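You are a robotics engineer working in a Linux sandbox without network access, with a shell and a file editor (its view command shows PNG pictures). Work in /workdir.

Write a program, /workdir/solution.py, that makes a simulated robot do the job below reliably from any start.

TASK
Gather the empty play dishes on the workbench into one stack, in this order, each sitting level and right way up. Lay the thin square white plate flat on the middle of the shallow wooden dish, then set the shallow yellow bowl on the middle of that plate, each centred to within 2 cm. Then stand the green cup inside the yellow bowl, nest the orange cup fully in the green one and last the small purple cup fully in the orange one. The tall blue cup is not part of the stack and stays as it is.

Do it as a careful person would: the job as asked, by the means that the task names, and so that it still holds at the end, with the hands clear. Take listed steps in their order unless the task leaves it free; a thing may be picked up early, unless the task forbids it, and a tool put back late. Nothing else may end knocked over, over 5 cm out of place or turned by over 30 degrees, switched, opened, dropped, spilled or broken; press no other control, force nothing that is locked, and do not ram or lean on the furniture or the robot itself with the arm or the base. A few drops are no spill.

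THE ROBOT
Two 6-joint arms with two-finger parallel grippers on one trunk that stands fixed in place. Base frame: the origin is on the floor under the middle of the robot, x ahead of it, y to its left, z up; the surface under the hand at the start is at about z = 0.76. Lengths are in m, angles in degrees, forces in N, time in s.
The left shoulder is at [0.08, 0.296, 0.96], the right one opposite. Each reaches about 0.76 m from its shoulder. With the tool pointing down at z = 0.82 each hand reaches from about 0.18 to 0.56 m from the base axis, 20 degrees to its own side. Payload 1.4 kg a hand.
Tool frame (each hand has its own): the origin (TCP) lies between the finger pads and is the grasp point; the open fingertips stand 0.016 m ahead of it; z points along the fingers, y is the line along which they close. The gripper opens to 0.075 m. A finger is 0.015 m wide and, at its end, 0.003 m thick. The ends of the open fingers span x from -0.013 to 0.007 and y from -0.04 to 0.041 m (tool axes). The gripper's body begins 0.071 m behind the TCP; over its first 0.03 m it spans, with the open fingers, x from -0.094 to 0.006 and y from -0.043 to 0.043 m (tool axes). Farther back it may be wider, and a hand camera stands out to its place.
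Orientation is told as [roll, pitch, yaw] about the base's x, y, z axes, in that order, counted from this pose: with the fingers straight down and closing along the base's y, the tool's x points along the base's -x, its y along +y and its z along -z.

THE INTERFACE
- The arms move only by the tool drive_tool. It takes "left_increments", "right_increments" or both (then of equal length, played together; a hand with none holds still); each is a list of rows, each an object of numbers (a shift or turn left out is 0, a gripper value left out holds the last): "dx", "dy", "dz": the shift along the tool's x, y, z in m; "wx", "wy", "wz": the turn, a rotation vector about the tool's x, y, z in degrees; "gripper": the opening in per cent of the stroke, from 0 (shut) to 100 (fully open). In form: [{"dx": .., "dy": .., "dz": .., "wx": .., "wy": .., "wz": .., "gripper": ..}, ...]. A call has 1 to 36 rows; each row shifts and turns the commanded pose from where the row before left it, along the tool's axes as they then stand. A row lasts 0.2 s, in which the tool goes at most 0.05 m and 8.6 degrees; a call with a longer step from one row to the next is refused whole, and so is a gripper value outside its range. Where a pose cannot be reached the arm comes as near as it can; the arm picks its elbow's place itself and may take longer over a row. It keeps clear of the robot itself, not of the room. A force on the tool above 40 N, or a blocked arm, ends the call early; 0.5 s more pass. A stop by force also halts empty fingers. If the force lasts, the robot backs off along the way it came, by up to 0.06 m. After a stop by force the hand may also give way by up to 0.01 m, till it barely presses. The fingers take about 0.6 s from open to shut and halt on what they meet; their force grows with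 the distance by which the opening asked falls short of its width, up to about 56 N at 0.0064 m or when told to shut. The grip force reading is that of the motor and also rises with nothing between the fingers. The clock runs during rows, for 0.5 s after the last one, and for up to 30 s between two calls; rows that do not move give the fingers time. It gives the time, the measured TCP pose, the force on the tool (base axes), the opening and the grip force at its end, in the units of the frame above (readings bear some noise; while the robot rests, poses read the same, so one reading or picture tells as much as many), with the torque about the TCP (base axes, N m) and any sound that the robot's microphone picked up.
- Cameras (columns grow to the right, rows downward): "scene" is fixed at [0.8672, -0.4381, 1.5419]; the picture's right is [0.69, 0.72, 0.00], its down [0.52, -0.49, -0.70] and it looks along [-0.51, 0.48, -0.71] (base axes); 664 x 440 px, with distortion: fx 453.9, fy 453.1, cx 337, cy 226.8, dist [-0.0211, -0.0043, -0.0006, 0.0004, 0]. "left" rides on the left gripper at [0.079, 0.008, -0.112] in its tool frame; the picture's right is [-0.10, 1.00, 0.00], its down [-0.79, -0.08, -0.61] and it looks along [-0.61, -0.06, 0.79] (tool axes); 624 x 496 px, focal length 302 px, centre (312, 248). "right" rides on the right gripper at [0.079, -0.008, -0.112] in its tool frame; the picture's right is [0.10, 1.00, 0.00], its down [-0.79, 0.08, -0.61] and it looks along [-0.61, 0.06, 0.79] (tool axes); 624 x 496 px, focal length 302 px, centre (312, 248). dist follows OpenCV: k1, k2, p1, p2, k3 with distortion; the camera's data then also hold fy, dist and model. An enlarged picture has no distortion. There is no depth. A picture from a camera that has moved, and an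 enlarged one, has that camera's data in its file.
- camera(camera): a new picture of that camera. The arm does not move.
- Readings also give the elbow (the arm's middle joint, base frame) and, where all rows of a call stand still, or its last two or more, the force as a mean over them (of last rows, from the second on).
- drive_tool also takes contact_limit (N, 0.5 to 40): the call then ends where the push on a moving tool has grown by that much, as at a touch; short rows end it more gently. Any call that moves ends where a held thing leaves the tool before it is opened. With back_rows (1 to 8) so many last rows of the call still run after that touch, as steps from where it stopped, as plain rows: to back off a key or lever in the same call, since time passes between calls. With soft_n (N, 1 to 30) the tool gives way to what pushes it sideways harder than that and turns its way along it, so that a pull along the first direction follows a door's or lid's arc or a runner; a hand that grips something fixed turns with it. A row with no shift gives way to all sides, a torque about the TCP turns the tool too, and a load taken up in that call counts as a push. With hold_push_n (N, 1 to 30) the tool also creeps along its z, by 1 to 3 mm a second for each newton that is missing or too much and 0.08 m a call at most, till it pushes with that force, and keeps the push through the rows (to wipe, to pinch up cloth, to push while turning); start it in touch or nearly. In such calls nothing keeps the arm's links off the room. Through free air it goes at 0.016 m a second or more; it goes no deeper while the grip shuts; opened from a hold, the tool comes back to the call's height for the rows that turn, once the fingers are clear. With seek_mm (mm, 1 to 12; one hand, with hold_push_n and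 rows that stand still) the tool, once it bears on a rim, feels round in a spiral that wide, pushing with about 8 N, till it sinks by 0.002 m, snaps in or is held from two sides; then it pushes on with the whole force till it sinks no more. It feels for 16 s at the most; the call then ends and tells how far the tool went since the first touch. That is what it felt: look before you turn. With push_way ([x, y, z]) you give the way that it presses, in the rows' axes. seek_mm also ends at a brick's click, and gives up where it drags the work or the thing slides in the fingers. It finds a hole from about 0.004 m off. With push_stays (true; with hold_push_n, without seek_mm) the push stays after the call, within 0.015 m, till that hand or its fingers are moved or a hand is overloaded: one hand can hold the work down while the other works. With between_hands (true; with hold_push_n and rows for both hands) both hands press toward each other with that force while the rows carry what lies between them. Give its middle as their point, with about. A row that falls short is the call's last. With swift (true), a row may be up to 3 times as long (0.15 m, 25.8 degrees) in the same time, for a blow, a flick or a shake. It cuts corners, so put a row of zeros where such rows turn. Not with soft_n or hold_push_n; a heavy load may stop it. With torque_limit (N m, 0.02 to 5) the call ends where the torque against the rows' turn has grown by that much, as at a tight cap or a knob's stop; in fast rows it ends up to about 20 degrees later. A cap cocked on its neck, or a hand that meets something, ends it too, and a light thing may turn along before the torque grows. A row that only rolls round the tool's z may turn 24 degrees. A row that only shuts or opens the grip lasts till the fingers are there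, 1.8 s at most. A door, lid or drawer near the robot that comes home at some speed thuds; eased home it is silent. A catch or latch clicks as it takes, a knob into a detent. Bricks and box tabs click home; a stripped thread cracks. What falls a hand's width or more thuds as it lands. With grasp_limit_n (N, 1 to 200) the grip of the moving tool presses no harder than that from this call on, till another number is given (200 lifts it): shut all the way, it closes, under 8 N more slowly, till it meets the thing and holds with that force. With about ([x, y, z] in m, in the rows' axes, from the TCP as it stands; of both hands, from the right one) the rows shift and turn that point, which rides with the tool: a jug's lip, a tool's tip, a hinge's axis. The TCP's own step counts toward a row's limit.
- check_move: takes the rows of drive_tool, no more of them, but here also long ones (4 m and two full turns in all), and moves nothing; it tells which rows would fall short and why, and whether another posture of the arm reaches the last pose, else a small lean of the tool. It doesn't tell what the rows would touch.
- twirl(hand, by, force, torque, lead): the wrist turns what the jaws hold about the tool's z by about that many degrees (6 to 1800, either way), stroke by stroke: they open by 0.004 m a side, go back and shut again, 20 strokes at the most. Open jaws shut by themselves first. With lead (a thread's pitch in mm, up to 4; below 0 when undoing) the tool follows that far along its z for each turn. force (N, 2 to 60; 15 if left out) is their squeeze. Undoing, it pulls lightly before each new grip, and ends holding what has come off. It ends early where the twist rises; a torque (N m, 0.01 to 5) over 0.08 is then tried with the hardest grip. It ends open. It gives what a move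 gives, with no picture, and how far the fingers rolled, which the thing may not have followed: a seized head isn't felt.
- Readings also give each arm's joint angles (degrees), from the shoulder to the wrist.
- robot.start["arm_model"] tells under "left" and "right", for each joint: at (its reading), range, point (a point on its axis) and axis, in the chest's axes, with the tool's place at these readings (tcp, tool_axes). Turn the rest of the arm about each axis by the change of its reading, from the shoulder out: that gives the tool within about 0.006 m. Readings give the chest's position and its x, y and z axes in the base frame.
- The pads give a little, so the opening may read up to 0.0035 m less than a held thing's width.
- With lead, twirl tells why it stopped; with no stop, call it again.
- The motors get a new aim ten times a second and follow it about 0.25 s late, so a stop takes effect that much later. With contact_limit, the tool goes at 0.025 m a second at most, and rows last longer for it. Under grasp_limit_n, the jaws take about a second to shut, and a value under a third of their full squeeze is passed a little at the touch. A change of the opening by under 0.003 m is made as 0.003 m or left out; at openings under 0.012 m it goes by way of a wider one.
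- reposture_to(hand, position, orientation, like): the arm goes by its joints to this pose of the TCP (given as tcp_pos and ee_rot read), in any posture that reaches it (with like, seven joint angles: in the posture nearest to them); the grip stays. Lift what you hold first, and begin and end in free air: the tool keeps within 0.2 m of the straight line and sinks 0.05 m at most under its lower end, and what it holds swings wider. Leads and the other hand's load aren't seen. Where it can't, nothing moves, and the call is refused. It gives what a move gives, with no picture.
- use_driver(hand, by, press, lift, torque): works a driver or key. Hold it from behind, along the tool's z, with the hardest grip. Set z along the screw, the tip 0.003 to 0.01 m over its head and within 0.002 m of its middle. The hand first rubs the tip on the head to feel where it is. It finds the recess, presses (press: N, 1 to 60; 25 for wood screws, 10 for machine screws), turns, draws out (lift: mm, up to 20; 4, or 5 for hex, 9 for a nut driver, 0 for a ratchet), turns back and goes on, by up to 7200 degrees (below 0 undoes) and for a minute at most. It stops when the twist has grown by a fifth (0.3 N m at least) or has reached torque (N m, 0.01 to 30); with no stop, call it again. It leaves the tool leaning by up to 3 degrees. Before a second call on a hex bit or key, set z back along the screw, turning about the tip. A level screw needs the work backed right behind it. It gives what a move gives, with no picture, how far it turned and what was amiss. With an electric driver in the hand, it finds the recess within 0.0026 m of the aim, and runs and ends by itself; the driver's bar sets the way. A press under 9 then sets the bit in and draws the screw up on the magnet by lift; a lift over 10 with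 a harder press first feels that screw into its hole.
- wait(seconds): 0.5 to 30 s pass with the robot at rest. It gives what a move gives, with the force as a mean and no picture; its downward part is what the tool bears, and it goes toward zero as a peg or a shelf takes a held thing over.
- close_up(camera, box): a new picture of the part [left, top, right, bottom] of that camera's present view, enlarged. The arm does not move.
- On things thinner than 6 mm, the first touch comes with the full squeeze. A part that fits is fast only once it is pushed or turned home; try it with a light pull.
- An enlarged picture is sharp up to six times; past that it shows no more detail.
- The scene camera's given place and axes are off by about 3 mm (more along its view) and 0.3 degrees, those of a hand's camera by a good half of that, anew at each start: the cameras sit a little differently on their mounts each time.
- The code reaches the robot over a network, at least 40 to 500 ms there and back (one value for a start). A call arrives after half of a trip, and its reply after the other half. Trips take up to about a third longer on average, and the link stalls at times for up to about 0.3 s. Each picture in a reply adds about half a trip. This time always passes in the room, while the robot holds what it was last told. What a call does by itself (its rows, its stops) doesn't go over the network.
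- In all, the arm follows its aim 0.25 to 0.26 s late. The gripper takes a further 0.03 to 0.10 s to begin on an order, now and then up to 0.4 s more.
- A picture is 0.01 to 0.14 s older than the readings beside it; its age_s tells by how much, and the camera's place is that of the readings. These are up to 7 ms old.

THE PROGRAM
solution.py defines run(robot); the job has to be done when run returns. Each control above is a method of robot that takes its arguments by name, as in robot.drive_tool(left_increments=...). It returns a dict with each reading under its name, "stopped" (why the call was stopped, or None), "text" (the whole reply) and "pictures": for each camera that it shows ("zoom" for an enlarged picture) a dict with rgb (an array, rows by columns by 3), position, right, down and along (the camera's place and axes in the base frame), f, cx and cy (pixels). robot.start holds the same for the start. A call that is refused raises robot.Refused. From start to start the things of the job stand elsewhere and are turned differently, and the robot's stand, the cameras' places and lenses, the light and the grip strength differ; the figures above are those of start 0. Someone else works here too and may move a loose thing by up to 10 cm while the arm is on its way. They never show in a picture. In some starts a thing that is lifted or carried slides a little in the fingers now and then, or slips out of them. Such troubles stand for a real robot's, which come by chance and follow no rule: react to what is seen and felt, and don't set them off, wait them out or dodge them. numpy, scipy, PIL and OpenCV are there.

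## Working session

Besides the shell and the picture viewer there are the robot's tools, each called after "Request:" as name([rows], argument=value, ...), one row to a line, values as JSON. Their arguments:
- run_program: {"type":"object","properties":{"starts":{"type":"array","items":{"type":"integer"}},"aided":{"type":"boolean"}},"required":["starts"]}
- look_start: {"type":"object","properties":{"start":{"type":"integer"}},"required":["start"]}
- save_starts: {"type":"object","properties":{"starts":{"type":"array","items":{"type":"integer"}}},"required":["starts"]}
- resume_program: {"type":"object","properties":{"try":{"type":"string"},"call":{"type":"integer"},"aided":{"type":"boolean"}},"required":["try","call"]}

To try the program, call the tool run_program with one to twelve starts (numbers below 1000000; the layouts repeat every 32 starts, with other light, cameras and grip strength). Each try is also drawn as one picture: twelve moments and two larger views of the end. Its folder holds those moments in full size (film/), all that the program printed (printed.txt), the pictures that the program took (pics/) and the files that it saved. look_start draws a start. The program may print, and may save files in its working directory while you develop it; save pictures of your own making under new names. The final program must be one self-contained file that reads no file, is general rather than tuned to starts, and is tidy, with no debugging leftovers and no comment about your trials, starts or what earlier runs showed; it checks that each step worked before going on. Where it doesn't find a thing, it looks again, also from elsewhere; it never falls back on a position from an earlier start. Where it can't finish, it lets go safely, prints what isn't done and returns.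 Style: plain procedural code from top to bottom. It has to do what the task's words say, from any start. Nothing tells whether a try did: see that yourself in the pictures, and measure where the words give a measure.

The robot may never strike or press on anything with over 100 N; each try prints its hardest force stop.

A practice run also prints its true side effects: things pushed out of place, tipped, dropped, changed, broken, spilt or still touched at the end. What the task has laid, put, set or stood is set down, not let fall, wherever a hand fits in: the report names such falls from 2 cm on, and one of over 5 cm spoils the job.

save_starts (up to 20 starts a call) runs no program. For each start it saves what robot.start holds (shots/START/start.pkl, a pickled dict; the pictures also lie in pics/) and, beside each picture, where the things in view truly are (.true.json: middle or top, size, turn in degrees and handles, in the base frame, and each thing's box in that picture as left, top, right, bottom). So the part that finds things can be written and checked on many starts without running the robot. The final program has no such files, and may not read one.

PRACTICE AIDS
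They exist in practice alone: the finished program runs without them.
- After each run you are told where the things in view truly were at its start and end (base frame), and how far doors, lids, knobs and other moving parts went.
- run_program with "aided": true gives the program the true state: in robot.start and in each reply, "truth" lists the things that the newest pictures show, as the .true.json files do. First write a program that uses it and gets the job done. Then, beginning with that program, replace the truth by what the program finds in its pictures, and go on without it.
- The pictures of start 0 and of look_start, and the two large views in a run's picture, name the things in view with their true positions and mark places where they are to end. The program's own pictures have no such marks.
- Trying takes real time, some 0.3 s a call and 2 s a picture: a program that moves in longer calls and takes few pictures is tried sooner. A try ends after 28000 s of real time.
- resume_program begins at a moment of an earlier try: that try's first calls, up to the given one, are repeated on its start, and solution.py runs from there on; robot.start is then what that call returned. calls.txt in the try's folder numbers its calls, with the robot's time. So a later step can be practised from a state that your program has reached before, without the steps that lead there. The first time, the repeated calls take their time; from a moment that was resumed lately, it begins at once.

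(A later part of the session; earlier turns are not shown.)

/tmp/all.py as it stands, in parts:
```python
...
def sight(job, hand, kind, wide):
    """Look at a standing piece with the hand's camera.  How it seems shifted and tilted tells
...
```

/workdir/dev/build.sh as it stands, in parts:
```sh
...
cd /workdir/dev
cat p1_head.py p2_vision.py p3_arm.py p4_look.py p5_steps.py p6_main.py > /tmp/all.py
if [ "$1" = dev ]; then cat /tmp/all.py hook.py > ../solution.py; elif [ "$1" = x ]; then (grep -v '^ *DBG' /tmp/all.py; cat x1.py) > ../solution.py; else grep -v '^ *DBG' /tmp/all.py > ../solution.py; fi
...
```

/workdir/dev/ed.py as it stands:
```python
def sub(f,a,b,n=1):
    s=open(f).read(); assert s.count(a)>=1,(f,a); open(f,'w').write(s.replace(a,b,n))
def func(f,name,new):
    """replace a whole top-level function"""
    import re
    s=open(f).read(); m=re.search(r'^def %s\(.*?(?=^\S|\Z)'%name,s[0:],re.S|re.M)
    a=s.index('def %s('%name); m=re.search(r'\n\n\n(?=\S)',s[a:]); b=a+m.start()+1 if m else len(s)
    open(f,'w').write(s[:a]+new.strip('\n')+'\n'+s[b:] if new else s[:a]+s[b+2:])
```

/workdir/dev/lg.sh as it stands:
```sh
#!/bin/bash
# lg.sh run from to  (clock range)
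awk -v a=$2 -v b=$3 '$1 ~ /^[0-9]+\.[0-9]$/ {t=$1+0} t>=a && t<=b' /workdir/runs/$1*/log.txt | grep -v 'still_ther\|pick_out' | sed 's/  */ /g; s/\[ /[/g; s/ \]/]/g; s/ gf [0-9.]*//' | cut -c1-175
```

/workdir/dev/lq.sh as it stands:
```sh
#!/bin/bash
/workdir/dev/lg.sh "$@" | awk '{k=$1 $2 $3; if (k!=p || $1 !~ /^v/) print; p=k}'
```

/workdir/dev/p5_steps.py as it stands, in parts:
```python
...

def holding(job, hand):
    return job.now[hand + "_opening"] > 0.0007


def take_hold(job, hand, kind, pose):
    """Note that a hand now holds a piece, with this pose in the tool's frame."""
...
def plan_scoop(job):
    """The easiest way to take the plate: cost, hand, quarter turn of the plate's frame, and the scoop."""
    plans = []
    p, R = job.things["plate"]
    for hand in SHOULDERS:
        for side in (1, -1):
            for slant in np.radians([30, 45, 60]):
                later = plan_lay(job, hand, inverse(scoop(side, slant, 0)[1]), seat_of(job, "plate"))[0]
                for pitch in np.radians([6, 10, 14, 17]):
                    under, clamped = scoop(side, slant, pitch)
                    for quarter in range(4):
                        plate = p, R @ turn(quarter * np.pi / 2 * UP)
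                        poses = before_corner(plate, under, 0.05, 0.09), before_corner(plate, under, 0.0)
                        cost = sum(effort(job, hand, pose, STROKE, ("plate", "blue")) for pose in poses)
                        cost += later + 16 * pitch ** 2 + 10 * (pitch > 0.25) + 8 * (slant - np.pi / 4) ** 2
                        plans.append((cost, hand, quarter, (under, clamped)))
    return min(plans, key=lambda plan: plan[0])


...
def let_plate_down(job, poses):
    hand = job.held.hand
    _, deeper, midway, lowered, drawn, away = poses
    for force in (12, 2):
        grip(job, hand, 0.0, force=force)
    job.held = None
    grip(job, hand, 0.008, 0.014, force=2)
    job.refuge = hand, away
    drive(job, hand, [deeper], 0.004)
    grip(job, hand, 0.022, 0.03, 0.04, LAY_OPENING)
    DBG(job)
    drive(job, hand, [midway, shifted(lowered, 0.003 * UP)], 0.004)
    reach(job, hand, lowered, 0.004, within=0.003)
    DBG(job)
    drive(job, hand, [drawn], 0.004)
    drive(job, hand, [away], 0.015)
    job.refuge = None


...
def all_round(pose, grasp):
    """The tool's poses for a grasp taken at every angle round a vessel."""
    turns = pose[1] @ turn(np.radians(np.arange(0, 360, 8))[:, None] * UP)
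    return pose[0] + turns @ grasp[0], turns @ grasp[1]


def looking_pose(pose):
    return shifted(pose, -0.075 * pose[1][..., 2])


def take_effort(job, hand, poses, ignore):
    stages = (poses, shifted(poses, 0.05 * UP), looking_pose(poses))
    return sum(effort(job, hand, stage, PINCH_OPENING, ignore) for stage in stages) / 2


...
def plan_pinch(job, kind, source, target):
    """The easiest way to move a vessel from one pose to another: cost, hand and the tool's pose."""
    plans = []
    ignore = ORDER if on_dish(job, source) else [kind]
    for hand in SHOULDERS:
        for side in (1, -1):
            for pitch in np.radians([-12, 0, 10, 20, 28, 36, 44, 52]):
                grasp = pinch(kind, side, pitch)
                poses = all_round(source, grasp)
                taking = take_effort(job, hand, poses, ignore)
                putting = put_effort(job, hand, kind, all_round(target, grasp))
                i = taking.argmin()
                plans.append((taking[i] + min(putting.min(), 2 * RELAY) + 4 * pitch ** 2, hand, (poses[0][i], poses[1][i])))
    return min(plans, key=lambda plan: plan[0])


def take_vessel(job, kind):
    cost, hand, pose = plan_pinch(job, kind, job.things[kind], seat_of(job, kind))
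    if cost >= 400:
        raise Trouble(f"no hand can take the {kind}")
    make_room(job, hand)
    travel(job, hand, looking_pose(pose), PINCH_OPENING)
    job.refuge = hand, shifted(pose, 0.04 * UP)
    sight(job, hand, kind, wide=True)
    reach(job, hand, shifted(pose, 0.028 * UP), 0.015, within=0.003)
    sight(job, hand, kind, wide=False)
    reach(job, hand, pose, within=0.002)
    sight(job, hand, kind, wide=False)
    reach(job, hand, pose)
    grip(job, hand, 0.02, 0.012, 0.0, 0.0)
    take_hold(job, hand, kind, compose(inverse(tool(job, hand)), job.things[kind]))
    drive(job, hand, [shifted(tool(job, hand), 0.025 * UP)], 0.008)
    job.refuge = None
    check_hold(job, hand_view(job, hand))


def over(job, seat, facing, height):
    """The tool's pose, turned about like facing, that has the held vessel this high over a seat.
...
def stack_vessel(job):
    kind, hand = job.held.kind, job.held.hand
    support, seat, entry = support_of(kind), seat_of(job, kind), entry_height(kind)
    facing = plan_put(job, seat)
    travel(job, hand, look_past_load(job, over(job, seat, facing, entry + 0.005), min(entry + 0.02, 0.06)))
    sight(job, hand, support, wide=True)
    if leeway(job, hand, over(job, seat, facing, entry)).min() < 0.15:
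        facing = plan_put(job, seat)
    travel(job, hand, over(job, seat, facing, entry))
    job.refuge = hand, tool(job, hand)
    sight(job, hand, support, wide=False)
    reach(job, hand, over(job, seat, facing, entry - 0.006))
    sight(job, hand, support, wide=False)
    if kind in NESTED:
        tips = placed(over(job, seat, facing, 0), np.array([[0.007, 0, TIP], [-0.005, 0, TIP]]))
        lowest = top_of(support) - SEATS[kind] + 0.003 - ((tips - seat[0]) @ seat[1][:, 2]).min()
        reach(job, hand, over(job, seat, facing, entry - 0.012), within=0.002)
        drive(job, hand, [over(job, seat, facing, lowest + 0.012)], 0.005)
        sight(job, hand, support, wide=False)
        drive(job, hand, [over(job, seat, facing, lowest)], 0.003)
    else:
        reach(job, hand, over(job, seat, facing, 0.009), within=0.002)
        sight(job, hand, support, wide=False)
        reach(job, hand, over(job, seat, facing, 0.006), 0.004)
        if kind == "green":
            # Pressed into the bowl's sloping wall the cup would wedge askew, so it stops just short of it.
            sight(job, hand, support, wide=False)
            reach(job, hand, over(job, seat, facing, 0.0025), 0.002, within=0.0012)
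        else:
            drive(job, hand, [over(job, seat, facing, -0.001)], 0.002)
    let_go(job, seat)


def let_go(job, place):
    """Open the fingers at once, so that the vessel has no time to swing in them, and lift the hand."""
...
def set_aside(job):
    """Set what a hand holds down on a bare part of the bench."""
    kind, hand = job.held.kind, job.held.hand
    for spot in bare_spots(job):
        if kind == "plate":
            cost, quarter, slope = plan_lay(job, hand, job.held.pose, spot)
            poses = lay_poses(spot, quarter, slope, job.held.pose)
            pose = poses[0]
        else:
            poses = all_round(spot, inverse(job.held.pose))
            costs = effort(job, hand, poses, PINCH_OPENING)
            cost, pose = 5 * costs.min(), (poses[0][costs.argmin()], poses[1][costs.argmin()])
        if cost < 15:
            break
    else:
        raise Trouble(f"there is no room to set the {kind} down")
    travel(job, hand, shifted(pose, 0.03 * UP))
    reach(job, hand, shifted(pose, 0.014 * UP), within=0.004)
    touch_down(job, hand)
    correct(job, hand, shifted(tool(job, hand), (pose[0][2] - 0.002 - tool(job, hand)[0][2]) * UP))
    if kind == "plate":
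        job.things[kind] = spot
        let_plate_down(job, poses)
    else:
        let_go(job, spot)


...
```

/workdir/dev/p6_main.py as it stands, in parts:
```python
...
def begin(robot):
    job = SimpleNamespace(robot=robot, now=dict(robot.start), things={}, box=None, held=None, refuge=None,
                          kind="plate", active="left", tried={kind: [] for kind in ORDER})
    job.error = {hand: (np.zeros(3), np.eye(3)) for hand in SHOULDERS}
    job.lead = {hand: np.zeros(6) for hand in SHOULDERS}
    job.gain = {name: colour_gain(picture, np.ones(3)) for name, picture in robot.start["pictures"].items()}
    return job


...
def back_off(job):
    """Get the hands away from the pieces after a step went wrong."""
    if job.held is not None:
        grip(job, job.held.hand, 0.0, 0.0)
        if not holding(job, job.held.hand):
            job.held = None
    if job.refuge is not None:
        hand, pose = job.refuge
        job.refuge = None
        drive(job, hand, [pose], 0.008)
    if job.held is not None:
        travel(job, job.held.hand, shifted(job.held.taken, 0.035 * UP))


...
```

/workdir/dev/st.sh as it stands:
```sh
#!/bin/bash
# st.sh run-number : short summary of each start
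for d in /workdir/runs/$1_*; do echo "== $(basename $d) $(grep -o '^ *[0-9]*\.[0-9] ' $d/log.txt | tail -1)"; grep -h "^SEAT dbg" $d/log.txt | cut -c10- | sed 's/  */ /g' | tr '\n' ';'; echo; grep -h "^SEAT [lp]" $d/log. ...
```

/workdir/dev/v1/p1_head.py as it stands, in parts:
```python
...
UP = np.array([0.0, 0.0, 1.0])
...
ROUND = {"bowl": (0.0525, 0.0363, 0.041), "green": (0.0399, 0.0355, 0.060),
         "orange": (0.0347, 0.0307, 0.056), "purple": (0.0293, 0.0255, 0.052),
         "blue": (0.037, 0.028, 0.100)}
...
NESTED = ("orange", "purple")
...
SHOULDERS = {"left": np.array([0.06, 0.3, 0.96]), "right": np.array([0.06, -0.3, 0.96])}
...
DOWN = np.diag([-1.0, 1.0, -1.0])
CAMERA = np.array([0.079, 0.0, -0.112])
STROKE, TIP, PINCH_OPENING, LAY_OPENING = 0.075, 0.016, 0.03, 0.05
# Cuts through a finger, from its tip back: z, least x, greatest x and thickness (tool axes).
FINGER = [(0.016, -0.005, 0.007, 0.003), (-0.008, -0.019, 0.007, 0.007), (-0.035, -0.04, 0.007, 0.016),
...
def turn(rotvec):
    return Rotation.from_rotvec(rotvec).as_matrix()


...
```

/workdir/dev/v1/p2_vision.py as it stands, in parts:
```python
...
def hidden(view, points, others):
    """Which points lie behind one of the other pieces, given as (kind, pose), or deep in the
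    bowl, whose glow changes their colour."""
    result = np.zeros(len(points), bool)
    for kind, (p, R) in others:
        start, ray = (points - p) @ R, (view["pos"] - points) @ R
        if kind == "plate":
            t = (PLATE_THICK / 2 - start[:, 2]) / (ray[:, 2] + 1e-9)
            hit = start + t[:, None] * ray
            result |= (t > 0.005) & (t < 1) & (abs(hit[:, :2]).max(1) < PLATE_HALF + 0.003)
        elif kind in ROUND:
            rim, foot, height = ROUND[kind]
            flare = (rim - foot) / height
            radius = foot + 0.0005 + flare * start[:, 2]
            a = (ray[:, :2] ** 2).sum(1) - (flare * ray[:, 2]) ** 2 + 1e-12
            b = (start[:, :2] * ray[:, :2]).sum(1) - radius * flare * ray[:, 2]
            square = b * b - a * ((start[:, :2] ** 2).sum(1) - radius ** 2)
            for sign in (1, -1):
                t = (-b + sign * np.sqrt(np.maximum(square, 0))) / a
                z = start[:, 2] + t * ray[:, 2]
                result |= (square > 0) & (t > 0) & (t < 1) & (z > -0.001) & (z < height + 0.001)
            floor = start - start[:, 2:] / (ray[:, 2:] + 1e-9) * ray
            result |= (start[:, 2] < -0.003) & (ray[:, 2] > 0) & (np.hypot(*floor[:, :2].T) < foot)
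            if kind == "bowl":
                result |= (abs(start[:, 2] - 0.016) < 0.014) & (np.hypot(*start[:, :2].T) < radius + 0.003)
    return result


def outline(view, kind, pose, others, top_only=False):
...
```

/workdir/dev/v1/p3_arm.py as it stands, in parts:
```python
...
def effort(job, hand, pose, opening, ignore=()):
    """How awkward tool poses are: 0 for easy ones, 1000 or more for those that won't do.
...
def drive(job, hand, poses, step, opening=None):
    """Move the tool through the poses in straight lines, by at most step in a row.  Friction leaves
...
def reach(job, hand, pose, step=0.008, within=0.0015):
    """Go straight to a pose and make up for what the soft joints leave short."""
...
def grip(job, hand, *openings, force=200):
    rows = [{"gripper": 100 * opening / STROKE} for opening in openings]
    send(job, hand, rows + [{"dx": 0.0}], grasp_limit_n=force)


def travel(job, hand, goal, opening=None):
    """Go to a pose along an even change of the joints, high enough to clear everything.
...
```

```bash
cd /workdir/dev; cp p?_*.py v1/; grep -n "PINCH_OPENING\|NESTED\|holding(" p?_*.py; python3 - <<'EOF'
from ed import *
f='p5_steps.py'
func(f,'holding','''
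def holding(job, hand):
    """Whether something keeps the fingers from the opening that they were told."""
    return abs(job.now[hand + "_opening"] - job.opening[hand]) > 0.0009
''')
func(f,'pinch','''
def pinch(side, pitch):
    """The tool's pose in the bowl's frame with one finger on each face of its wall."""
    rim, _, height = ROUND["bowl"]
    flare = np.radians(20)
    wall = np.array([np.sin(flare), 0, np.cos(flare)])
    y = side * np.array([np.cos(flare), 0, -np.sin(flare)])
    along = np.cross(wall, y)
    z = -wall * np.cos(pitch) - along * np.sin(pitch)
    ahead = TIP * np.cos(pitch) + max(0.007 * np.sin(pitch), -0.005 * np.sin(pitch))
    p = np.array([rim - 0.002, 0, height]) + 0.003 * along - (0.018 - ahead) * wall
    return p, np.stack([np.cross(y, z), y, z], 1)


def from_inside(kind, pitch):
    """The tool's pose in a cup's frame with both fingers inside its rim."""
    R = turn([0, -pitch, 0]) @ DOWN
    up = R[2]
    tips, edges = np.array([[0.007, 0, TIP], [-0.005, 0, TIP]]), np.array([[0, 0, -1], [-0.58, 0, -1]])
    level = (tips @ up).min() + 0.02
    at_rim = tips + edges * ((level - tips @ up) / (edges @ up))[:, None]
    return ROUND[kind][2] * UP - R @ at_rim.mean(0), R


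def spread_fingers(job, hand, kind):
    """Open the fingers step by step until the cup's wall stops them, then again with a light, known force."""
    for opening in 2 * ROUND[kind][0] - np.arange(0.032, 0.011, -0.0035):
        grip(job, hand, min(opening, STROKE))
        width = job.now[hand + "_opening"]
        if opening - width > 0.0015:
            grip(job, hand, width - 0.004, width + 0.0025)
            return
''')
sub(f,'''        for side in (1, -1):
            for pitch in np.radians([-12, 0, 10, 20, 28, 36, 44, 52]):
                grasp = pinch(kind, side, pitch)
                poses = all_round(source, grasp)
                taking = take_effort(job, hand, poses, ignore)
''','''        for pitch in np.radians([-12, 0, 10, 20, 28, 36, 44, 52]):
            for grasp in [pinch(1, pitch), pinch(-1, pitch)] if kind == "bowl" else [from_inside(kind, pitch)]:
                poses = all_round(source, grasp)
                taking = take_effort(job, hand, kind, poses, ignore)
''')
sub(f,'def take_effort(job, hand, poses, ignore):','def take_effort(job, hand, kind, poses, ignore):')
sub(f,'effort(job, hand, stage, PINCH_OPENING, ignore)','effort(job, hand, stage, max(OPENINGS[kind]), ignore)',2)
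sub(f,'travel(job, hand, looking_pose(pose), PINCH_OPENING)','travel(job, hand, looking_pose(pose), OPENINGS[kind][0])')
sub(f,'''    grip(job, hand, 0.02, 0.012, 0.0, 0.0)
''','''    if kind == "bowl":
        grip(job, hand, 0.02, 0.012, 0.0, 0.0)
    else:
        spread_fingers(job, hand, kind)
''')
s=open(f).read(); a=s.index('    if kind in NESTED:\n        tips'); b=s.index('    let_go(job, seat)')
s=s[:a]+'''    if kind in NESTED:
        reach(job, hand, over(job, seat, facing, entry - 0.012), within=0.002)
        drive(job, hand, [over(job, seat, facing, 0.03)], 0.005)
        sight(job, hand, support, wide=False)
    reach(job, hand, over(job, seat, facing, 0.009), 0.005, within=0.002)
    sight(job, hand, support, wide=False)
    reach(job, hand, over(job, seat, facing, 0.006), 0.004)
    if kind == "bowl":
        drive(job, hand, [over(job, seat, facing, -0.001)], 0.002)
    else:
        # Pressed into the bowl's sloping wall the cups would wedge askew, so they stop just short of their seats.
        sight(job, hand, support, wide=False)
        reach(job, hand, over(job, seat, facing, 0.002), 0.002, within=0.0012)
'''+s[b:]
open(f,'w').write(s)
sub(f,'''    hand = job.held.hand
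    job.things[job.held.kind] = place
    job.held = None
    grip(job, hand, PINCH_OPENING)''','''    kind, hand = job.held.kind, job.held.hand
    job.things[kind] = place
    job.held = None
    grip(job, hand, OPENINGS[kind][0])''')
sub(f,'effort(job, hand, poses, PINCH_OPENING)','effort(job, hand, poses, max(OPENINGS[kind]))')
sub('p1_head.py','''STROKE, TIP, PINCH_OPENING, LAY_OPENING = 0.075, 0.016, 0.03, 0.05
''','''STROKE, TIP, LAY_OPENING = 0.075, 0.016, 0.05
# The fingers' opening when they are free of a vessel and when they hold it: the bowl by its wall, a cup from inside.
OPENINGS = {"bowl": (0.03, 0.004), "green": (0.035, 0.058), "orange": (0.026, 0.047), "purple": (0.016, 0.036)}
''')
sub('p3_arm.py','''    rows = [{"gripper": 100 * opening / STROKE} for opening in openings]
''','''    rows = [{"gripper": 100 * opening / STROKE} for opening in openings]
    job.opening[hand] = openings[-1]
''')
f='p6_main.py'
sub(f,'''        grip(job, job.held.hand, 0.0, 0.0)
''','''        grip(job, job.held.hand, job.opening[job.held.hand])
''')
sub(f,'''    job.lead = {''','''    job.opening = {hand: STROKE for hand in SHOULDERS}
    job.lead = {''')
sub(f,'''    if job.refuge is not None:
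        hand, pose = job.refuge''','''    if job.refuge is not None:
        hand, pose = job.refuge
        if job.held is None and job.kind in OPENINGS:
            grip(job, hand, OPENINGS[job.kind][0])''')
EOF
./build.sh dev
```

```text
p1_head.py:30:NESTED = ("orange", "purple")
p1_head.py:47:STROKE, TIP, PINCH_OPENING, LAY_OPENING = 0.075, 0.016, 0.03, 0.05
p5_steps.py:5:def holding(job, hand):
p5_steps.py:11:    if not holding(job, hand):
p5_steps.py:184:    depth = 0.012 if kind in NESTED else 0.018
p5_steps.py:206:    return sum(effort(job, hand, stage, PINCH_OPENING, ignore) for stage in stages) / 2
p5_steps.py:212:    return sum(effort(job, hand, stage, PINCH_OPENING, ignore) for stage in stages) * 0.75
p5_steps.py:255:    travel(job, hand, looking_pose(pose), PINCH_OPENING)
p5_steps.py:322:    if kind in NESTED:
p5_steps.py:347:    grip(job, hand, PINCH_OPENING)
p5_steps.py:374:            costs = effort(job, hand, poses, PINCH_OPENING)
p6_main.py:31:    spread = (0.003, 0.008, 4, 10) if kind in NESTED else (0.004, 0.002, 4, 10) if kind == "green" else (0.01, 0.003, 6, 10)
p6_main.py:49:    if p[2] > (0.011 if kind in NESTED else 0.008):
p6_main.py:53:    if tilt_of(R) > (8 if kind in NESTED else most_tilt):
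p6_main.py:104:        if not holding(job, job.held.hand):
1459 ../solution.py
```

Request:
run_program(starts=[18,22,26,28,31,21], aided=true)

```text
start 18: the program ran to its end; ended at 338 s after 194 calls; force stops 0; side effects: none; picture: runs/032_start18/film.png
truly, at the start (base frame, m): art tile middle [0.5, -0.3, 0.862], turned 90.0 degrees; coin dish middle [0.477, 0.03, 0.766], turned -171.0 degrees; bubble trough middle [0.497, 0.262, 0.781], turned -9.0 degrees; big nesting cup middle [0.5, 0.402, 0.79], turned -75.0 degrees; bubble cup top [0.497, 0.262, 0.764], turned -9.0 degrees; middle nesting cup middle [0.311, 0.151, 0.788], turned -93.0 degrees; small nesting cup middle [0.377, 0.24, 0.786], turned -94.0 degrees; nest cup top [0.311, 0.151, 0.764], turned -93.0 degrees; plastic cup middle [0.5, -0.3, 0.81], turned 90.0 degrees; rechargeable cell middle [0.597, -0.395, 0.791], turned -90.0 degrees; game disc middle [0.64, 0.255, 0.791], turned -90.0 degrees; cell tester test button middle [0.61, -0.3, 0.789], slid to -0.0 (shut 0.0, open 0.003); rechargeable cell middle [0.639, -0.395, 0.791], turned -90.0 degrees; disc stand middle [0.64, 0.255, 0.778], turned 90.0 degrees; circuit board contact flap middle [0.66, -0.502, 0.83], turned to -0.0 degrees (shut 0.0, open 115.0); disc polisher lid middle [0.656, 0.075, 0.849], turned to -0.0 degrees (shut 0.0, open 100.0)
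truly, at the end (base frame, m): art tile middle [0.483, 0.019, 0.766], turned 103.0 degrees; coin dish middle [0.477, 0.03, 0.766], turned -171.0 degrees; bubble trough middle [0.486, 0.019, 0.789], turned -40.0 degrees; big nesting cup middle [0.486, 0.019, 0.807], turned -128.0 degrees; bubble cup top [0.486, 0.019, 0.772], turned -40.0 degrees; middle nesting cup middle [0.485, 0.02, 0.809], turned -175.0 degrees; nest cup top [0.486, 0.019, 0.781], turned -128.0 degrees; small nesting cup middle [0.486, 0.021, 0.811], turned 166.0 degrees; nest cup top [0.485, 0.02, 0.785], turned -175.0 degrees; plastic cup middle [0.501, -0.3, 0.81], turned 90.0 degrees
truly, parts that move: cell tester test button slides from 0 (shut) to 3 (open) mm: -0 at the start, -0 to -0 on the way, -0 at the end; circuit board contact flap turns from 0 (shut) to 115 (open) degrees: -0 at the start, -0 to -0 on the way, -0 at the end; disc polisher lid turns from 0 (shut) to 100 (open) degrees: -0 at the start, -0 to -0 on the way, -0 at the end; cell tester contact flap turns from 0 (shut) to 115 (open) degrees: -0 at the start, -0 to -0 on the way, -0 at the end; disc polisher crank turns from 0 (shut) to 360 (open) degrees: 0 at the start, 0 to 0 on the way, 0 at the end; counting coin bank reset button slides from 0 (shut) to 3 (open) mm: -0 at the start, -0 to -0 on the way, -0 at the end; toy safe number button slides from 0 (shut) to 3 (open) mm: -0 at the start, -0 to -0 on the way, -0 at the end; orange bench drawer slides from 0 (shut) to 400 (open) mm: 0 at the start, 0 to 0 on the way, 0 at the end
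337s v65 The stack is complete.

start 22: the program ran to its end; ended at 655 s after 312 calls; force stops 0; side effects: nest cup tipped; picture: runs/032_start22/film.png
truly, at the start (base frame, m): art tile middle [0.6, -0.25, 0.862], turned 90.0 degrees; coin dish middle [0.567, -0.017, 0.766], turned -55.0 degrees; bubble trough middle [0.601, 0.148, 0.781], turned 3.0 degrees; big nesting cup middle [0.466, 0.285, 0.79], turned -68.0 degrees; bubble cup top [0.601, 0.148, 0.764], turned 3.0 degrees; middle nesting cup middle [0.43, 0.033, 0.788], turned 90.0 degrees; nest cup top [0.466, 0.285, 0.764], turned -68.0 degrees; small nesting cup middle [0.499, 0.153, 0.786], turned 173.0 degrees; nest cup top [0.43, 0.033, 0.764], turned 90.0 degrees; plastic cup middle [0.6, -0.25, 0.81], turned 90.0 degrees
truly, at the end (base frame, m): art tile middle [0.565, -0.009, 0.766], turned 113.0 degrees; coin dish middle [0.567, -0.017, 0.766], turned -56.0 degrees; bubble trough middle [0.562, -0.006, 0.789], turned 10.0 degrees; big nesting cup middle [0.562, -0.006, 0.807], turned -161.0 degrees; bubble cup top [0.562, -0.006, 0.772], turned 10.0 degrees; middle nesting cup middle [0.561, -0.007, 0.809], turned 45.0 degrees; nest cup top [0.561, -0.006, 0.781], turned -161.0 degrees; small nesting cup middle [0.475, 0.271, 0.788], turned -169.0 degrees; nest cup top [0.561, -0.008, 0.785], turned 45.0 degrees
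truly, parts that move: cell tester test button slides from 0 (shut) to 3 (open) mm: -0 at the start, -0 to -0 on the way, -0 at the end; circuit board contact flap turns from 0 (shut) to 115 (open) degrees: -0 at the start, -0 to -0 on the way, -0 at the end; cell tester contact flap turns from 0 (shut) to 115 (open) degrees: -0 at the start, -0 to -0 on the way, -0 at the end; disc polisher lid turns from 0 (shut) to 100 (open) degrees: -0 at the start, -0 to -0 on the way, -0 at the end; disc polisher crank turns from 0 (shut) to 360 (open) degrees: 0 at the start, 0 to 0 on the way, 0 at the end; orange bench drawer slides from 0 (shut) to 400 (open) mm: 0 at the start, 0 to 0 on the way, 0 at the end; counting coin bank reset button slides from 0 (shut) to 3 (open) mm: -0 at the start, -0 to -0 on the way, -0 at the end
378s v62 Trying again: the purple is not in the fingers.
416s v69 Trying again: the purple is not in the fingers.
453s v76 Trying again: the orange is not where it was.
488s v83 Trying again: the purple is not in the fingers.
526s v90 Trying again: the purple is not in the fingers.
568s v97 Trying again: the purple is not in the fingers.
610s v104 Trying again: the purple is not in the fingers.
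642s v105 Could not let go: the left hand feels nothing under its load.
655s v105 Not done: the purple is not in the stack.

start 26: the program ran to its end; ended at 408 s after 246 calls; force stops 1, the hardest at 40 N; side effects: none; picture: runs/032_start26/film.png
truly, at the start (base frame, m): art tile middle [0.5, -0.2, 0.862], turned 90.0 degrees; coin dish middle [0.463, 0.141, 0.766], turned -112.0 degrees; bubble trough middle [0.474, 0.32, 0.781], turned 44.0 degrees; big nesting cup middle [0.42, 0.504, 0.79], turned 155.0 degrees; bubble cup top [0.474, 0.32, 0.764], turned 44.0 degrees; middle nesting cup middle [0.319, 0.121, 0.788], turned 160.0 degrees; small nesting cup middle [0.34, 0.364, 0.786], turned -51.0 degrees; nest cup top [0.319, 0.121, 0.764], turned 160.0 degrees; plastic cup middle [0.5, -0.2, 0.81], turned 90.0 degrees; rechargeable cell middle [0.597, -0.295, 0.791], turned -90.0 degrees; cell tester test button middle [0.61, -0.2, 0.789], slid to -0.0 (shut 0.0, open 0.003); rechargeable cell middle [0.639, -0.295, 0.791], turned -90.0 degrees; cell rack middle [0.66, -0.295, 0.769], turned -90.0 degrees; cell tester middle [0.65, -0.2, 0.798], turned -90.0 degrees; rechargeable cell middle [0.681, -0.295, 0.791], turned -90.0 degrees; cell tester contact flap middle [0.69, -0.2, 0.84], turned to -0.0 degrees (shut 0.0, open 115.0)
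truly, at the end (base frame, m): art tile middle [0.464, 0.126, 0.766], turned 69.0 degrees; coin dish middle [0.463, 0.141, 0.766], turned -112.0 degrees; bubble trough middle [0.466, 0.124, 0.789], turned 31.0 degrees; big nesting cup middle [0.466, 0.124, 0.807], turned 90.0 degrees; middle nesting cup middle [0.466, 0.125, 0.809], turned 160.0 degrees; small nesting cup middle [0.466, 0.126, 0.811], turned 169.0 degrees
truly, parts that move: cell tester test button slides from 0 (shut) to 3 (open) mm: -0 at the start, -0 to -0 on the way, -0 at the end; cell tester contact flap turns from 0 (shut) to 115 (open) degrees: -0 at the start, -0 to -0 on the way, -0 at the end; disc polisher lid turns from 0 (shut) to 100 (open) degrees: -0 at the start, -0 to -0 on the way, -0 at the end; disc polisher crank turns from 0 (shut) to 360 (open) degrees: 0 at the start, 0 to 0 on the way, 0 at the end; counting coin bank reset button slides from 0 (shut) to 3 (open) mm: -0 at the start, -0 to -0 on the way, -0 at the end; toy safe number button slides from 0 (shut) to 3 (open) mm: -0 at the start, -0 to -0 on the way, -0 at the end; toy safe door turns from 0 (shut) to 110 (open) degrees: 0 at the start, 0 to 0 on the way, 0 at the end; orange bench drawer slides from 0 (shut) to 400 (open) mm: 0 at the start, 0 to 0 on the way, 0 at the end
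148s v33 Trying again: the fingers missed the green.
237s v49 Trying again: the fingers missed the orange.
269s v54 Trying again: the left arm was stopped: stopped in row 1 (left hand): the force on the tool passed its limit at 40 N (the readings are from after the stop); the commanded pose is now the measured one.
270s v56 SUM state orange 0.0359 [319.9 106.5 818.3] [0.317, 0.12, 0.788] 0
408s v82 The stack is complete.

start 28: the program ran to its end; ended at 306 s after 191 calls; force stops 0; side effects: none; picture: runs/032_start28/film.png
truly, at the start (base frame, m): art tile middle [0.55, -0.2, 0.862], turned 90.0 degrees; coin dish middle [0.515, 0.125, 0.766], turned 83.0 degrees; bubble trough middle [0.549, 0.376, 0.781], turned 80.0 degrees; big nesting cup middle [0.438, 0.495, 0.79], turned 10.0 degrees; bubble cup top [0.549, 0.376, 0.764], turned 80.0 degrees; middle nesting cup middle [0.365, 0.189, 0.788], turned 129.0 degrees; nest cup top [0.438, 0.495, 0.764], turned 10.0 degrees; small nesting cup middle [0.429, 0.343, 0.786], turned 93.0 degrees; nest cup top [0.365, 0.189, 0.764], turned 129.0 degrees; plastic cup middle [0.55, -0.2, 0.81], turned 90.0 degrees; rechargeable cell middle [0.647, -0.295, 0.791], turned -90.0 degrees; cell tester test button middle [0.66, -0.2, 0.789], slid to -0.0 (shut 0.0, open 0.003); rechargeable cell middle [0.689, -0.295, 0.791], turned -90.0 degrees; circuit board contact flap middle [0.71, -0.402, 0.83], turned to -0.0 degrees (shut 0.0, open 115.0); cell rack middle [0.71, -0.295, 0.769], turned -90.0 degrees; cell tester middle [0.7, -0.2, 0.798], turned -90.0 degrees
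truly, at the end (base frame, m): art tile middle [0.517, 0.13, 0.766], turned 159.0 degrees; coin dish middle [0.515, 0.125, 0.766], turned 82.0 degrees; bubble trough middle [0.523, 0.133, 0.789], turned 10.0 degrees; big nesting cup middle [0.523, 0.134, 0.806], turned -44.0 degrees; bubble cup top [0.523, 0.133, 0.772], turned 10.0 degrees; middle nesting cup middle [0.522, 0.134, 0.809], turned -150.0 degrees; nest cup top [0.522, 0.133, 0.78], turned -44.0 degrees; small nesting cup middle [0.523, 0.135, 0.81], turned 30.0 degrees; nest cup top [0.521, 0.133, 0.784], turned -150.0 degrees
truly, parts that move: cell tester test button slides from 0 (shut) to 3 (open) mm: -0 at the start, -0 to -0 on the way, -0 at the end; circuit board contact flap turns from 0 (shut) to 115 (open) degrees: -0 at the start, -0 to -0 on the way, -0 at the end; disc polisher lid turns from 0 (shut) to 100 (open) degrees: -0 at the start, -0 to -0 on the way, -0 at the end; disc polisher crank turns from 0 (shut) to 360 (open) degrees: 0 at the start, 0 to 0 on the way, 0 at the end; cell tester contact flap turns from 0 (shut) to 115 (open) degrees: -0 at the start, -0 to -0 on the way, -0 at the end; toy safe door turns from 0 (shut) to 110 (open) degrees: 0 at the start, 0 to 0 on the way, 0 at the end; toy safe number button slides from 0 (shut) to 3 (open) mm: -0 at the start, -0 to -0 on the way, -0 at the end
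306s v65 The stack is complete.

start 31: the program ran to its end; ended at 608 s after 254 calls; force stops 0; side effects: nest cup tipped; picture: runs/032_start31/film.png
truly, at the start (base frame, m): art tile middle [0.55, -0.25, 0.862], turned 90.0 degrees; coin dish middle [0.589, -0.062, 0.766], turned 108.0 degrees; bubble trough middle [0.603, 0.281, 0.781], turned 11.0 degrees; big nesting cup middle [0.559, 0.152, 0.79], turned -166.0 degrees; bubble cup top [0.603, 0.281, 0.764], turned 11.0 degrees; middle nesting cup middle [0.423, 0.014, 0.788], turned -132.0 degrees; nest cup top [0.559, 0.152, 0.764], turned -166.0 degrees; small nesting cup middle [0.374, 0.127, 0.786], turned -149.0 degrees; nest cup top [0.423, 0.014, 0.764], turned -132.0 degrees; plastic cup middle [0.55, -0.25, 0.81], turned 90.0 degrees; rechargeable cell middle [0.647, -0.345, 0.791], turned -90.0 degrees
truly, at the end (base frame, m): art tile middle [0.592, -0.057, 0.766], turned 94.0 degrees; coin dish middle [0.589, -0.062, 0.766], turned 108.0 degrees; bubble trough middle [0.594, -0.055, 0.789], turned -18.0 degrees; big nesting cup middle [0.595, -0.054, 0.807], turned -148.0 degrees; bubble cup top [0.594, -0.055, 0.772], turned -18.0 degrees; middle nesting cup middle [0.595, -0.053, 0.808], turned -125.0 degrees; nest cup top [0.594, -0.056, 0.78], turned -148.0 degrees; small nesting cup middle [0.525, 0.034, 0.788], turned -106.0 degrees; nest cup top [0.595, -0.054, 0.784], turned -125.0 degrees
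truly, parts that move: disc polisher lid turns from 0 (shut) to 100 (open) degrees: -0 at the start, -0 to -0 on the way, -0 at the end; disc polisher crank turns from 0 (shut) to 360 (open) degrees: 0 at the start, 0 to 0 on the way, 0 at the end; toy safe door turns from 0 (shut) to 110 (open) degrees: 0 at the start, 0 to 0 on the way, 0 at the end; cell tester test button slides from 0 (shut) to 3 (open) mm: -0 at the start, -0 to -0 on the way, -0 at the end; cell tester contact flap turns from 0 (shut) to 115 (open) degrees: -0 at the start, -0 to -0 on the way, -0 at the end; orange bench drawer slides from 0 (shut) to 400 (open) mm: 0 at the start, 0 to 0 on the way, 0 at the end; toy safe number button slides from 0 (shut) to 3 (open) mm: -0 at the start, -0 to -0 on the way, -0 at the end; counting coin bank reset button slides from 0 (shut) to 3 (open) mm: -0 at the start, -0 to -0 on the way, -0 at the end
398s v69 Trying again: the purple is not in the fingers.
418s v72 Trying again: the purple is not in the fingers.
463s v77 Trying again: the purple is not where it was.
495s v80 Trying again: the purple is not where it was.
527s v83 Trying again: the purple is not where it was.
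558s v86 Trying again: the purple is not where it was.
590s v89 Trying again: the purple is not where it was.
608s v89 Not done: the purple is not in the stack.

start 21: the program ran to its end; ended at 311 s after 195 calls; force stops 0; side effects: none; picture: runs/032_start21/film.png
truly, at the start (base frame, m): art tile middle [0.55, -0.2, 0.862], turned 90.0 degrees; coin dish middle [0.519, 0.046, 0.766], turned -144.0 degrees; bubble trough middle [0.542, 0.268, 0.781], turned 1.0 degrees; big nesting cup middle [0.453, 0.418, 0.79], turned 30.0 degrees; bubble cup top [0.542, 0.268, 0.764], turned 1.0 degrees; middle nesting cup middle [0.404, 0.21, 0.788], turned 79.0 degrees; nest cup top [0.453, 0.418, 0.764], turned 30.0 degrees; small nesting cup middle [0.44, 0.302, 0.786], turned -179.0 degrees; nest cup top [0.404, 0.21, 0.764], turned 79.0 degrees; plastic cup middle [0.55, -0.2, 0.81], turned 90.0 degrees; rechargeable cell middle [0.647, -0.295, 0.791], turned -90.0 degrees; cell tester test button middle [0.66, -0.2, 0.789], slid to -0.0 (shut 0.0, open 0.003); rechargeable cell middle [0.689, -0.295, 0.791], turned -90.0 degrees; circuit board contact flap middle [0.71, -0.402, 0.83], turned to -0.0 degrees (shut 0.0, open 115.0); cell rack middle [0.71, -0.295, 0.769], turned -90.0 degrees; cell tester middle [0.7, -0.2, 0.798], turned -90.0 degrees
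truly, at the end (base frame, m): art tile middle [0.53, 0.042, 0.766], turned 135.0 degrees; coin dish middle [0.519, 0.045, 0.766], turned -144.0 degrees; bubble trough middle [0.539, 0.033, 0.789], turned -69.0 degrees; big nesting cup middle [0.54, 0.033, 0.807], turned -53.0 degrees; bubble cup top [0.539, 0.033, 0.772], turned -69.0 degrees; middle nesting cup middle [0.539, 0.034, 0.809], turned -3.0 degrees; nest cup top [0.538, 0.033, 0.78], turned -53.0 degrees; small nesting cup middle [0.54, 0.033, 0.811], turned 84.0 degrees; nest cup top [0.538, 0.034, 0.784], turned -3.0 degrees
truly, parts that move: cell tester test button slides from 0 (shut) to 3 (open) mm: -0 at the start, -0 to -0 on the way, -0 at the end; circuit board contact flap turns from 0 (shut) to 115 (open) degrees: -0 at the start, -0 to -0 on the way, -0 at the end; disc polisher lid turns from 0 (shut) to 100 (open) degrees: -0 at the start, -0 to -0 on the way, -0 at the end; disc polisher crank turns from 0 (shut) to 360 (open) degrees: 0 at the start, 0 to 0 on the way, 0 at the end; cell tester contact flap turns from 0 (shut) to 115 (open) degrees: -0 at the start, -0 to -0 on the way, -0 at the end; counting coin bank reset button slides from 0 (shut) to 3 (open) mm: -0 at the start, -0 to -0 on the way, -0 at the end; toy safe door turns from 0 (shut) to 110 (open) degrees: 0 at the start, 0 to 0 on the way, 0 at the end; yellow bench drawer slides from 0 (shut) to 400 (open) mm: 0 at the start, 0 to 0 on the way, 0 at the end
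310s v68 The stack is complete.
```

```bash
cd /workdir/dev; ./st.sh 032 | grep "==\|END\|^ bo"; ./lq.sh 032_start26 130 150 | grep -v error | cut -c1-150; ./lq.sh 032_start26 220 272 | grep -v "error\|^ v" | cut -c1-150; ./lq.sh 032_start22 355 380 | grep -v error | cut -c1-150
```

```text
== 032_start18  337.2 
 bo 4/3mm 0/0d | gr 1/1mm 2/2d
END pl 13/13mm 0/0d | bo 3/3mm 0/0d | gr 1/0mm 0/0d | or 2/1mm 1/0d z5 | pu 3/1mm 2/0d z6
== 032_start21  310.3 
 bo 11/10mm 0/0d | gr 1/0mm 2/1d
END pl 11/11mm 0/0d | bo 13/13mm 0/0d | gr 0/1mm 2/3d | or 1/1mm 3/3d z7 | pu 3/1mm 4/3d z6
== 032_start22  654.6 
 bo 4/4mm 0/0d | gr 0/1mm 2/2d
END pl 8/8mm 0/0d | bo 5/4mm 0/0d | gr 0/0mm 1/1d | or 1/2mm 2/1d z6
== 032_start26  407.8 
 bo 4/4mm 0/0d | gr 1/1mm 1/3d
 bo 4/4mm 0/0d | gr 1/1mm 1/3d
 bo 4/4mm 0/0d | gr 1/1mm 1/3d
END pl 15/15mm 0/0d | bo 3/3mm 0/0d | gr 0/0mm 1/1d | or 1/1mm 2/1d z4 | pu 2/1mm 2/1d z5
== 032_start28  306.1 
 bo 7/6mm 0/0d | gr 1/1mm 2/2d
END pl 6/5mm 0/0d | bo 7/7mm 0/0d | gr 1/1mm 1/3d | or 0/1mm 3/3d z7 | pu 3/1mm 4/3d z6
== 032_start31  607.9 
 bo 5/4mm 0/0d | gr 2/1mm 3/1d
END pl 6/6mm 0/0d | bo 4/3mm 0/0d | gr 2/1mm 1/3d | or 1/1mm 3/3d z7
 130.3 park:travel l rows 35 at [288. 524.5 1073.3] miss [1.6 -1.8 4.5] F [1.3 -0.3 0.1] open 29.7 q [46 -2 86 69 -4 2] 
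SEAT pl 15/15mm 0/0d | bo 5/4mm 0/0d
 138.2 take_vessel:travel l rows 27 at [428.9 494.7 886.9] miss [-0.9 1.4 -4.1] F [-2.5 -0.8 -0.3] open 34.5 q [34 32 85 62 -2 -91] 
 v031 sight green a 0.90 s 0.83 dp [-9.9 22.2 -1.5] dr [1.8 -0.5 5.2] | true [420. 504. 790.] tilt 0 err [-3.1 14.4 -1.6]
 140.7 take_vessel:reach l rows 5 at [430.7 491.8 845.2] miss [0.9 -1.5 1.2] F [0.1 -0.5 0.6] open 34.5 q [37 34 92 51 -1 -89] 
 v032 sight green a 0.91 s 0.81 dp [-1.8 2.8 1.6] dr [0.5 0.5 0.2] | true [420. 504. 790.] tilt 0 err [5.5 -4.3 1.6]
 142.5 take_vessel:reach l rows 5 at [428.3 493. 817.2] miss [-1.5 -0.3 1.2] F [0.3 -0.9 1.6] open 34.5 q [37 36 95 46 0 -88] 
 v033 sight green a 0.92 s 0.80 dp [-0.2 0. -0.2] dr [0. 0.2 0.8] | true [420. 504. 790.] tilt 0 err [6.8 -6.8 -0.2]
 143.8 take_vessel:reach l rows 2 at [429.5 491.6 814.8] miss [-0.3 -1.7 -1.2] F [-2.8 -3. 0.6] open 34.5 q [37 37 95 46 0 -88] 
 144.8 take_vessel:reach l rows 2 at [431.6 494.5 815.8] miss [1.8 1.2 -0.2] F [-3.6 -2.9 0.1] open 34.5 q [37 37 94 46 0 -88] 
 145.8 take_vessel:reach l rows 2 at [429.3 493.4 816.2] miss [-0.5 0.1 0.2] F [2. 1.6 -1.7] open 34.5 q [37 37 94 47 0 -88] 
 146.9 spread_fingers:grip l rows 2 at [429.4 494.6 819.1] miss [-0.4 1.3 3.1] F [2.2 2. -0.7] open 46.2 q [37 36 94 47 0 -89] 
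 148.3 spread_fingers:grip l rows 3 at [428.9 494.7 819.1] miss [-0.9 1.4 3.1] F [1.5 0.9 -1.5] open 48.4 q [37 37 94 47 0 -89] 
Trying again: the fingers missed the green.
 149.9 back_off:grip l rows 2 at [429. 494.5 819.2] miss [-0.8 1.2 3.2] F [1.3 0.7 -1.3] open 35.2 q [37 36 94 47 0 -89] 
 228.5 take_vessel:travel l rows 32 at [340.8 140.5 885.5] miss [0.6 -1.7 1.6] F [-0.5 1. 0.8] open 26.4 q [-27 14 111 55 -22 90] 
 231.1 take_vessel:reach l rows 5 at [328. 118.5 839.8] miss [-0.9 -0.7 -1.6] F [0.1 0.9 1.3] open 26.4 q [-34 15 120 39 -21 83] 
 233.0 take_vessel:reach l rows 5 at [328.6 118.7 812.9] miss [-0.3 -0.5 -0.5] F [1.1 -0.6 2.1] open 26.4 q [-34 18 123 33 -21 83] 
 234.3 spread_fingers:grip l rows 2 at [327.4 119.9 809.7] miss [-1.6 0.7 -3.8] F [-2. 1.5 1.4] open 37.4 q [-34 19 123 33 -21 83] 
 235.3 spread_fingers:grip l rows 2 at [327.6 120. 809.8] miss [-1.4 0.8 -3.7] F [-0.3 0. 0.5] open 38.7 q [-34 19 123 33 -21 83] 
 236.7 spread_fingers:grip l rows 3 at [327.6 119.6 809.9] miss [-1.4 0.4 -3.6] F [0.6 0.5 -0.2] open 40.7 q [-34 19 123 33 -21 83] 
Trying again: the fingers missed the orange.
 237.9 back_off:grip l rows 2 at [327.5 120. 809.8] miss [-1.5 0.8 -3.7] F [1.7 -0.1 0.4] open 25.7 q [-34 19 123 33 -21 83] 
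 239.8 back_off:drive l rows 7 at [331.7 117.8 858.2] miss [2.7 -1.4 4.7] F [-0.6 0.1 -2.3] open 25.7 q [-34 13 118 43 -21 83] 
 247.2 park:travel l rows 34 at [285.3 526.8 1067.9] miss [-1.1 0.4 -0.9] F [1.6 0.6 -1.7] open 25.7 q [47 -4 89 70 -5 2] 
SEAT pl 15/15mm 0/0d | bo 4/4mm 0/0d | gr 1/1mm 1/3d
 256.6 take_vessel:travel l rows 33 at [327.8 121.7 884.] miss [-1. -0.9 -2.1] F [-0.1 0.7 0.9] open 25.7 q [-22 15 113 52 -14 -76] 
 258.8 take_vessel:reach l rows 4 at [319.8 109.2 843.5] miss [-0.4 -0.3 2.8] F [-0.1 0.6 1.2] open 25.7 q [-23 18 119 42 -13 -78] 
 261.0 take_vessel:reach l rows 6 at [319.4 110.1 814.3] miss [-0.8 0.6 1.6] F [-2.5 0.3 2.7] open 25.7 q [-23 23 121 36 -13 -78] 
 262.3 take_vessel:reach l rows 2 at [320.7 107.5 813.9] miss [0.5 -2. 1.2] F [-2.4 0.1 2.8] open 25.7 q [-23 23 121 35 -14 -77] 
 263.3 take_vessel:reach l rows 2 at [321. 108.1 813.9] miss [0.8 -1.4 1.2] F [0.4 -1.8 4.] open 25.7 q [-23 23 121 35 -14 -77] 
 264.3 take_vessel:reach l rows 2 at [320.9 108.6 813.7] miss [0.7 -0.9 1.] F [-0.5 -0.7 4.7] open 25.7 q [-23 23 121 35 -14 -77] 
 265.2 take_vessel:reach l rows 2 at [321. 108.6 813.6] miss [0.8 -0.9 0.9] F [1.2 -1.8 5.7] open 25.7 q [-23 23 122 35 -14 -77] 
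 266.2 take_vessel:reach l rows 2 at [320.5 108.7 813.5] miss [0.3 -0.8 0.8] F [0.6 -1. 4.7] open 25.7 q [-23 23 122 35 -14 -77] 
 267.9 spread_fingers:grip l rows 2 at [319.7 106.8 816.4] miss [-0.5 -2.7 3.7] F [0.8 -0.7 2.1] open 36.7 q [-23 23 121 36 -15 -77] 
 268.7 spread_fingers:grip l rows 2 at [319.8 106.4 818.3] miss [-0.4 -3.1 5.6] F [0.9 -0.6 0.4] open 38.9 q [-23 23 121 36 -15 -77] clock: 268.7 left
Trying again: the left arm was stopped: stopped in row 1 (left hand): the force on the tool passed its limit at 40 N (the readings are from after the 
SUM state orange 0.0359 [319.9 106.5 818.3] [0.317, 0.12, 0.788] 0
 271.7 back_off:grip l rows 2 at [319.9 106.5 818.3] miss [-0.3 -3. 5.6] F [0. 0. 0.6] open 25.7 q [-23 23 121 36 -15 -77] 
 356.8 take_vessel:drive l rows 5 at [493.7 154.8 832.9] miss [-4.3 1.6 -7.6] F [-0.1 0.2 -3.3] open 36.7 q [-28 30 114 -2 39 -45] 
 v057 check_hold purple a 0.92 s 0.87 dp [7.1 0.9 0.2] dr [-0.4 0.5 0.2] | true [502. 157. 803.] tilt 1 err [-8.5 -2.1 0.7]
 362.1 stack_vessel:travel l rows 17 at [551.7 105.3 915.9] miss [0.9 -2.7 -1.5] F [-5.3 0.1 -0.5] open 36.7 q [-17 27 104 -7 -15 6] 
 v058 check_hold purple a 0.96 s 0.84 dp [-0.6 1.2 0.9] dr [1.4 0.4 3.5] | true [565. 100. 883.] tilt 3 err [-13.4 5.3 4.7]
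 v058 sight orange a 0.49 s 0.40 dp [3.6 -0.5 -7.9] dr [0.7 2.1 7.2] | true [572. -11. 809.] tilt 3 err [-2. 0.1 -1.8]
 367.1 stack_vessel:travel l rows 12 at [567.2 -8.1 914.8] miss [0.7 1.4 2.9] F [-1.8 0.4 0.4] open 36.7 q [-30 39 82 5 -4 -1] 
 v059 check_hold purple a 0.97 s 0.84 dp [-0.5 0.3 -0.] dr [0.7 -0. 3.5] | true [571. -9. 882.] tilt 2 err [-3.7 0.4 4.1]
 v059 sight orange a 0.91 s 0.43 dp [1.1 -2.7 -1.3] dr [-0.2 0.1 12.7] | true [572. -11. 809.] tilt 3 err [-5.5 -1.5 4.9]
 369.8 stack_vessel:reach l rows 3 at [566.5 -8.3 905.1] miss [-0.2 1. -1.] F [0.7 -0.2 2.8] open 37.0 q [-30 40 83 3 -4 -2] 
 v060 check_hold purple a 0.97 s 0.85 dp [-0.6 0.5 0.1] dr [0.7 0.3 3.2] | true [571. -11. 871.] tilt 2 err [-4.7 2.3 5.3]
 v060 sight orange a 0.91 s 0.39 dp [1.3 0.5 -0.4] dr [1.1 0. 21.6] | true [572. -11. 809.] tilt 3 err [-5.4 1.4 5.7]
 372.2 stack_vessel:reach l rows 2 at [566.3 -10. 898.8] miss [-0.5 -0.9 -1.4] F [0.1 0.1 2.] open 37.0 q [-30 40 85 0 -5 -2] 
 374.4 stack_vessel:drive l rows 6 at [567.3 -9.3 876.8] miss [1.1 -0.2 0.6] F [1.6 -1.6 1.4] open 37.0 q [-30 42 87 -4 -4 -2] 
 v061 check_hold purple a 0.81 s 0.44 dp [-0.4 1.5 -0.4] dr [0.4 -0.4 0.7] | true [572. -13. 842.] tilt 1 err [-4.8 3.8 5.5]
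 v061 sight orange a 0.79 s 0.31 dp [0.7 1.5 -0.1] dr [-0. -0. 7.2] | true [572. -11. 809.] tilt 3 err [-5.9 2.4 6.]
 378.3 stack_vessel:reach l rows 6 at [564.7 -9.8 856.3] miss [-0.3 -0.6 0.9] F [0.5 -0.5 2.1] open 37.0 q [-30 44 89 -9 -5 -2] 
 v062 check_hold purple a 0.62 s 0.25 dp [-3.9 -4.2 -0.3] dr [-7.3 4.6 13.3] | true [571. -11. 821.] tilt 1 err [-8. -0.5 5.4]
Trying again: the purple is not in the fingers.
```

```bash
cd /workdir/dev; for s in 18 21 22 26 28 31; do echo "== $s"; grep -A12 "spread_fingers" ../runs/032_start$s/log.txt | grep -A1 "take_vessel:drive" | grep check_hold | sed 's/  */ /g' | awk '{printf "%s %s a%s tilt %s; ", $1,$3,$5,$(NF-5)$(NF-4)}'; echo; done; python3 show.py 032_start22 60 61 62; cp /tmp/a.png /tmp/b.png; python3 show.py 032_start31 67 68 69; python3 -c "
import cv2,numpy as np
cv2.imwrite('/tmp/a.png',np.vstack([cv2.imread('/tmp/b.png'),cv2.imread('/tmp/a.png')]))"
```

```text
== 18
v034 green a0.99 tilt 0err; v045 orange a0.99 tilt tilt0; v057 purple a0.99 tilt tilt1; 
== 21
v037 green a0.98 tilt tilt0; v048 orange a0.98 tilt tilt0; v060 purple a0.98 tilt tilt4; 
== 22
v034 green a0.98 tilt tilt0; v045 orange a0.97 tilt tilt1; v057 purple a0.92 tilt tilt1; 
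== 26
v039 green a0.93 tilt 1err; v062 orange a0.96 tilt 1err; v074 purple a1.00 tilt 1err; 
== 28
v034 green a0.98 tilt 0err; v045 orange a0.98 tilt 0err; v057 purple a0.99 tilt 1err; 
== 31
v041 green a0.82 tilt 2err; v052 orange a0.94 tilt 0err; v064 purple a1.00 tilt 2err; 
```

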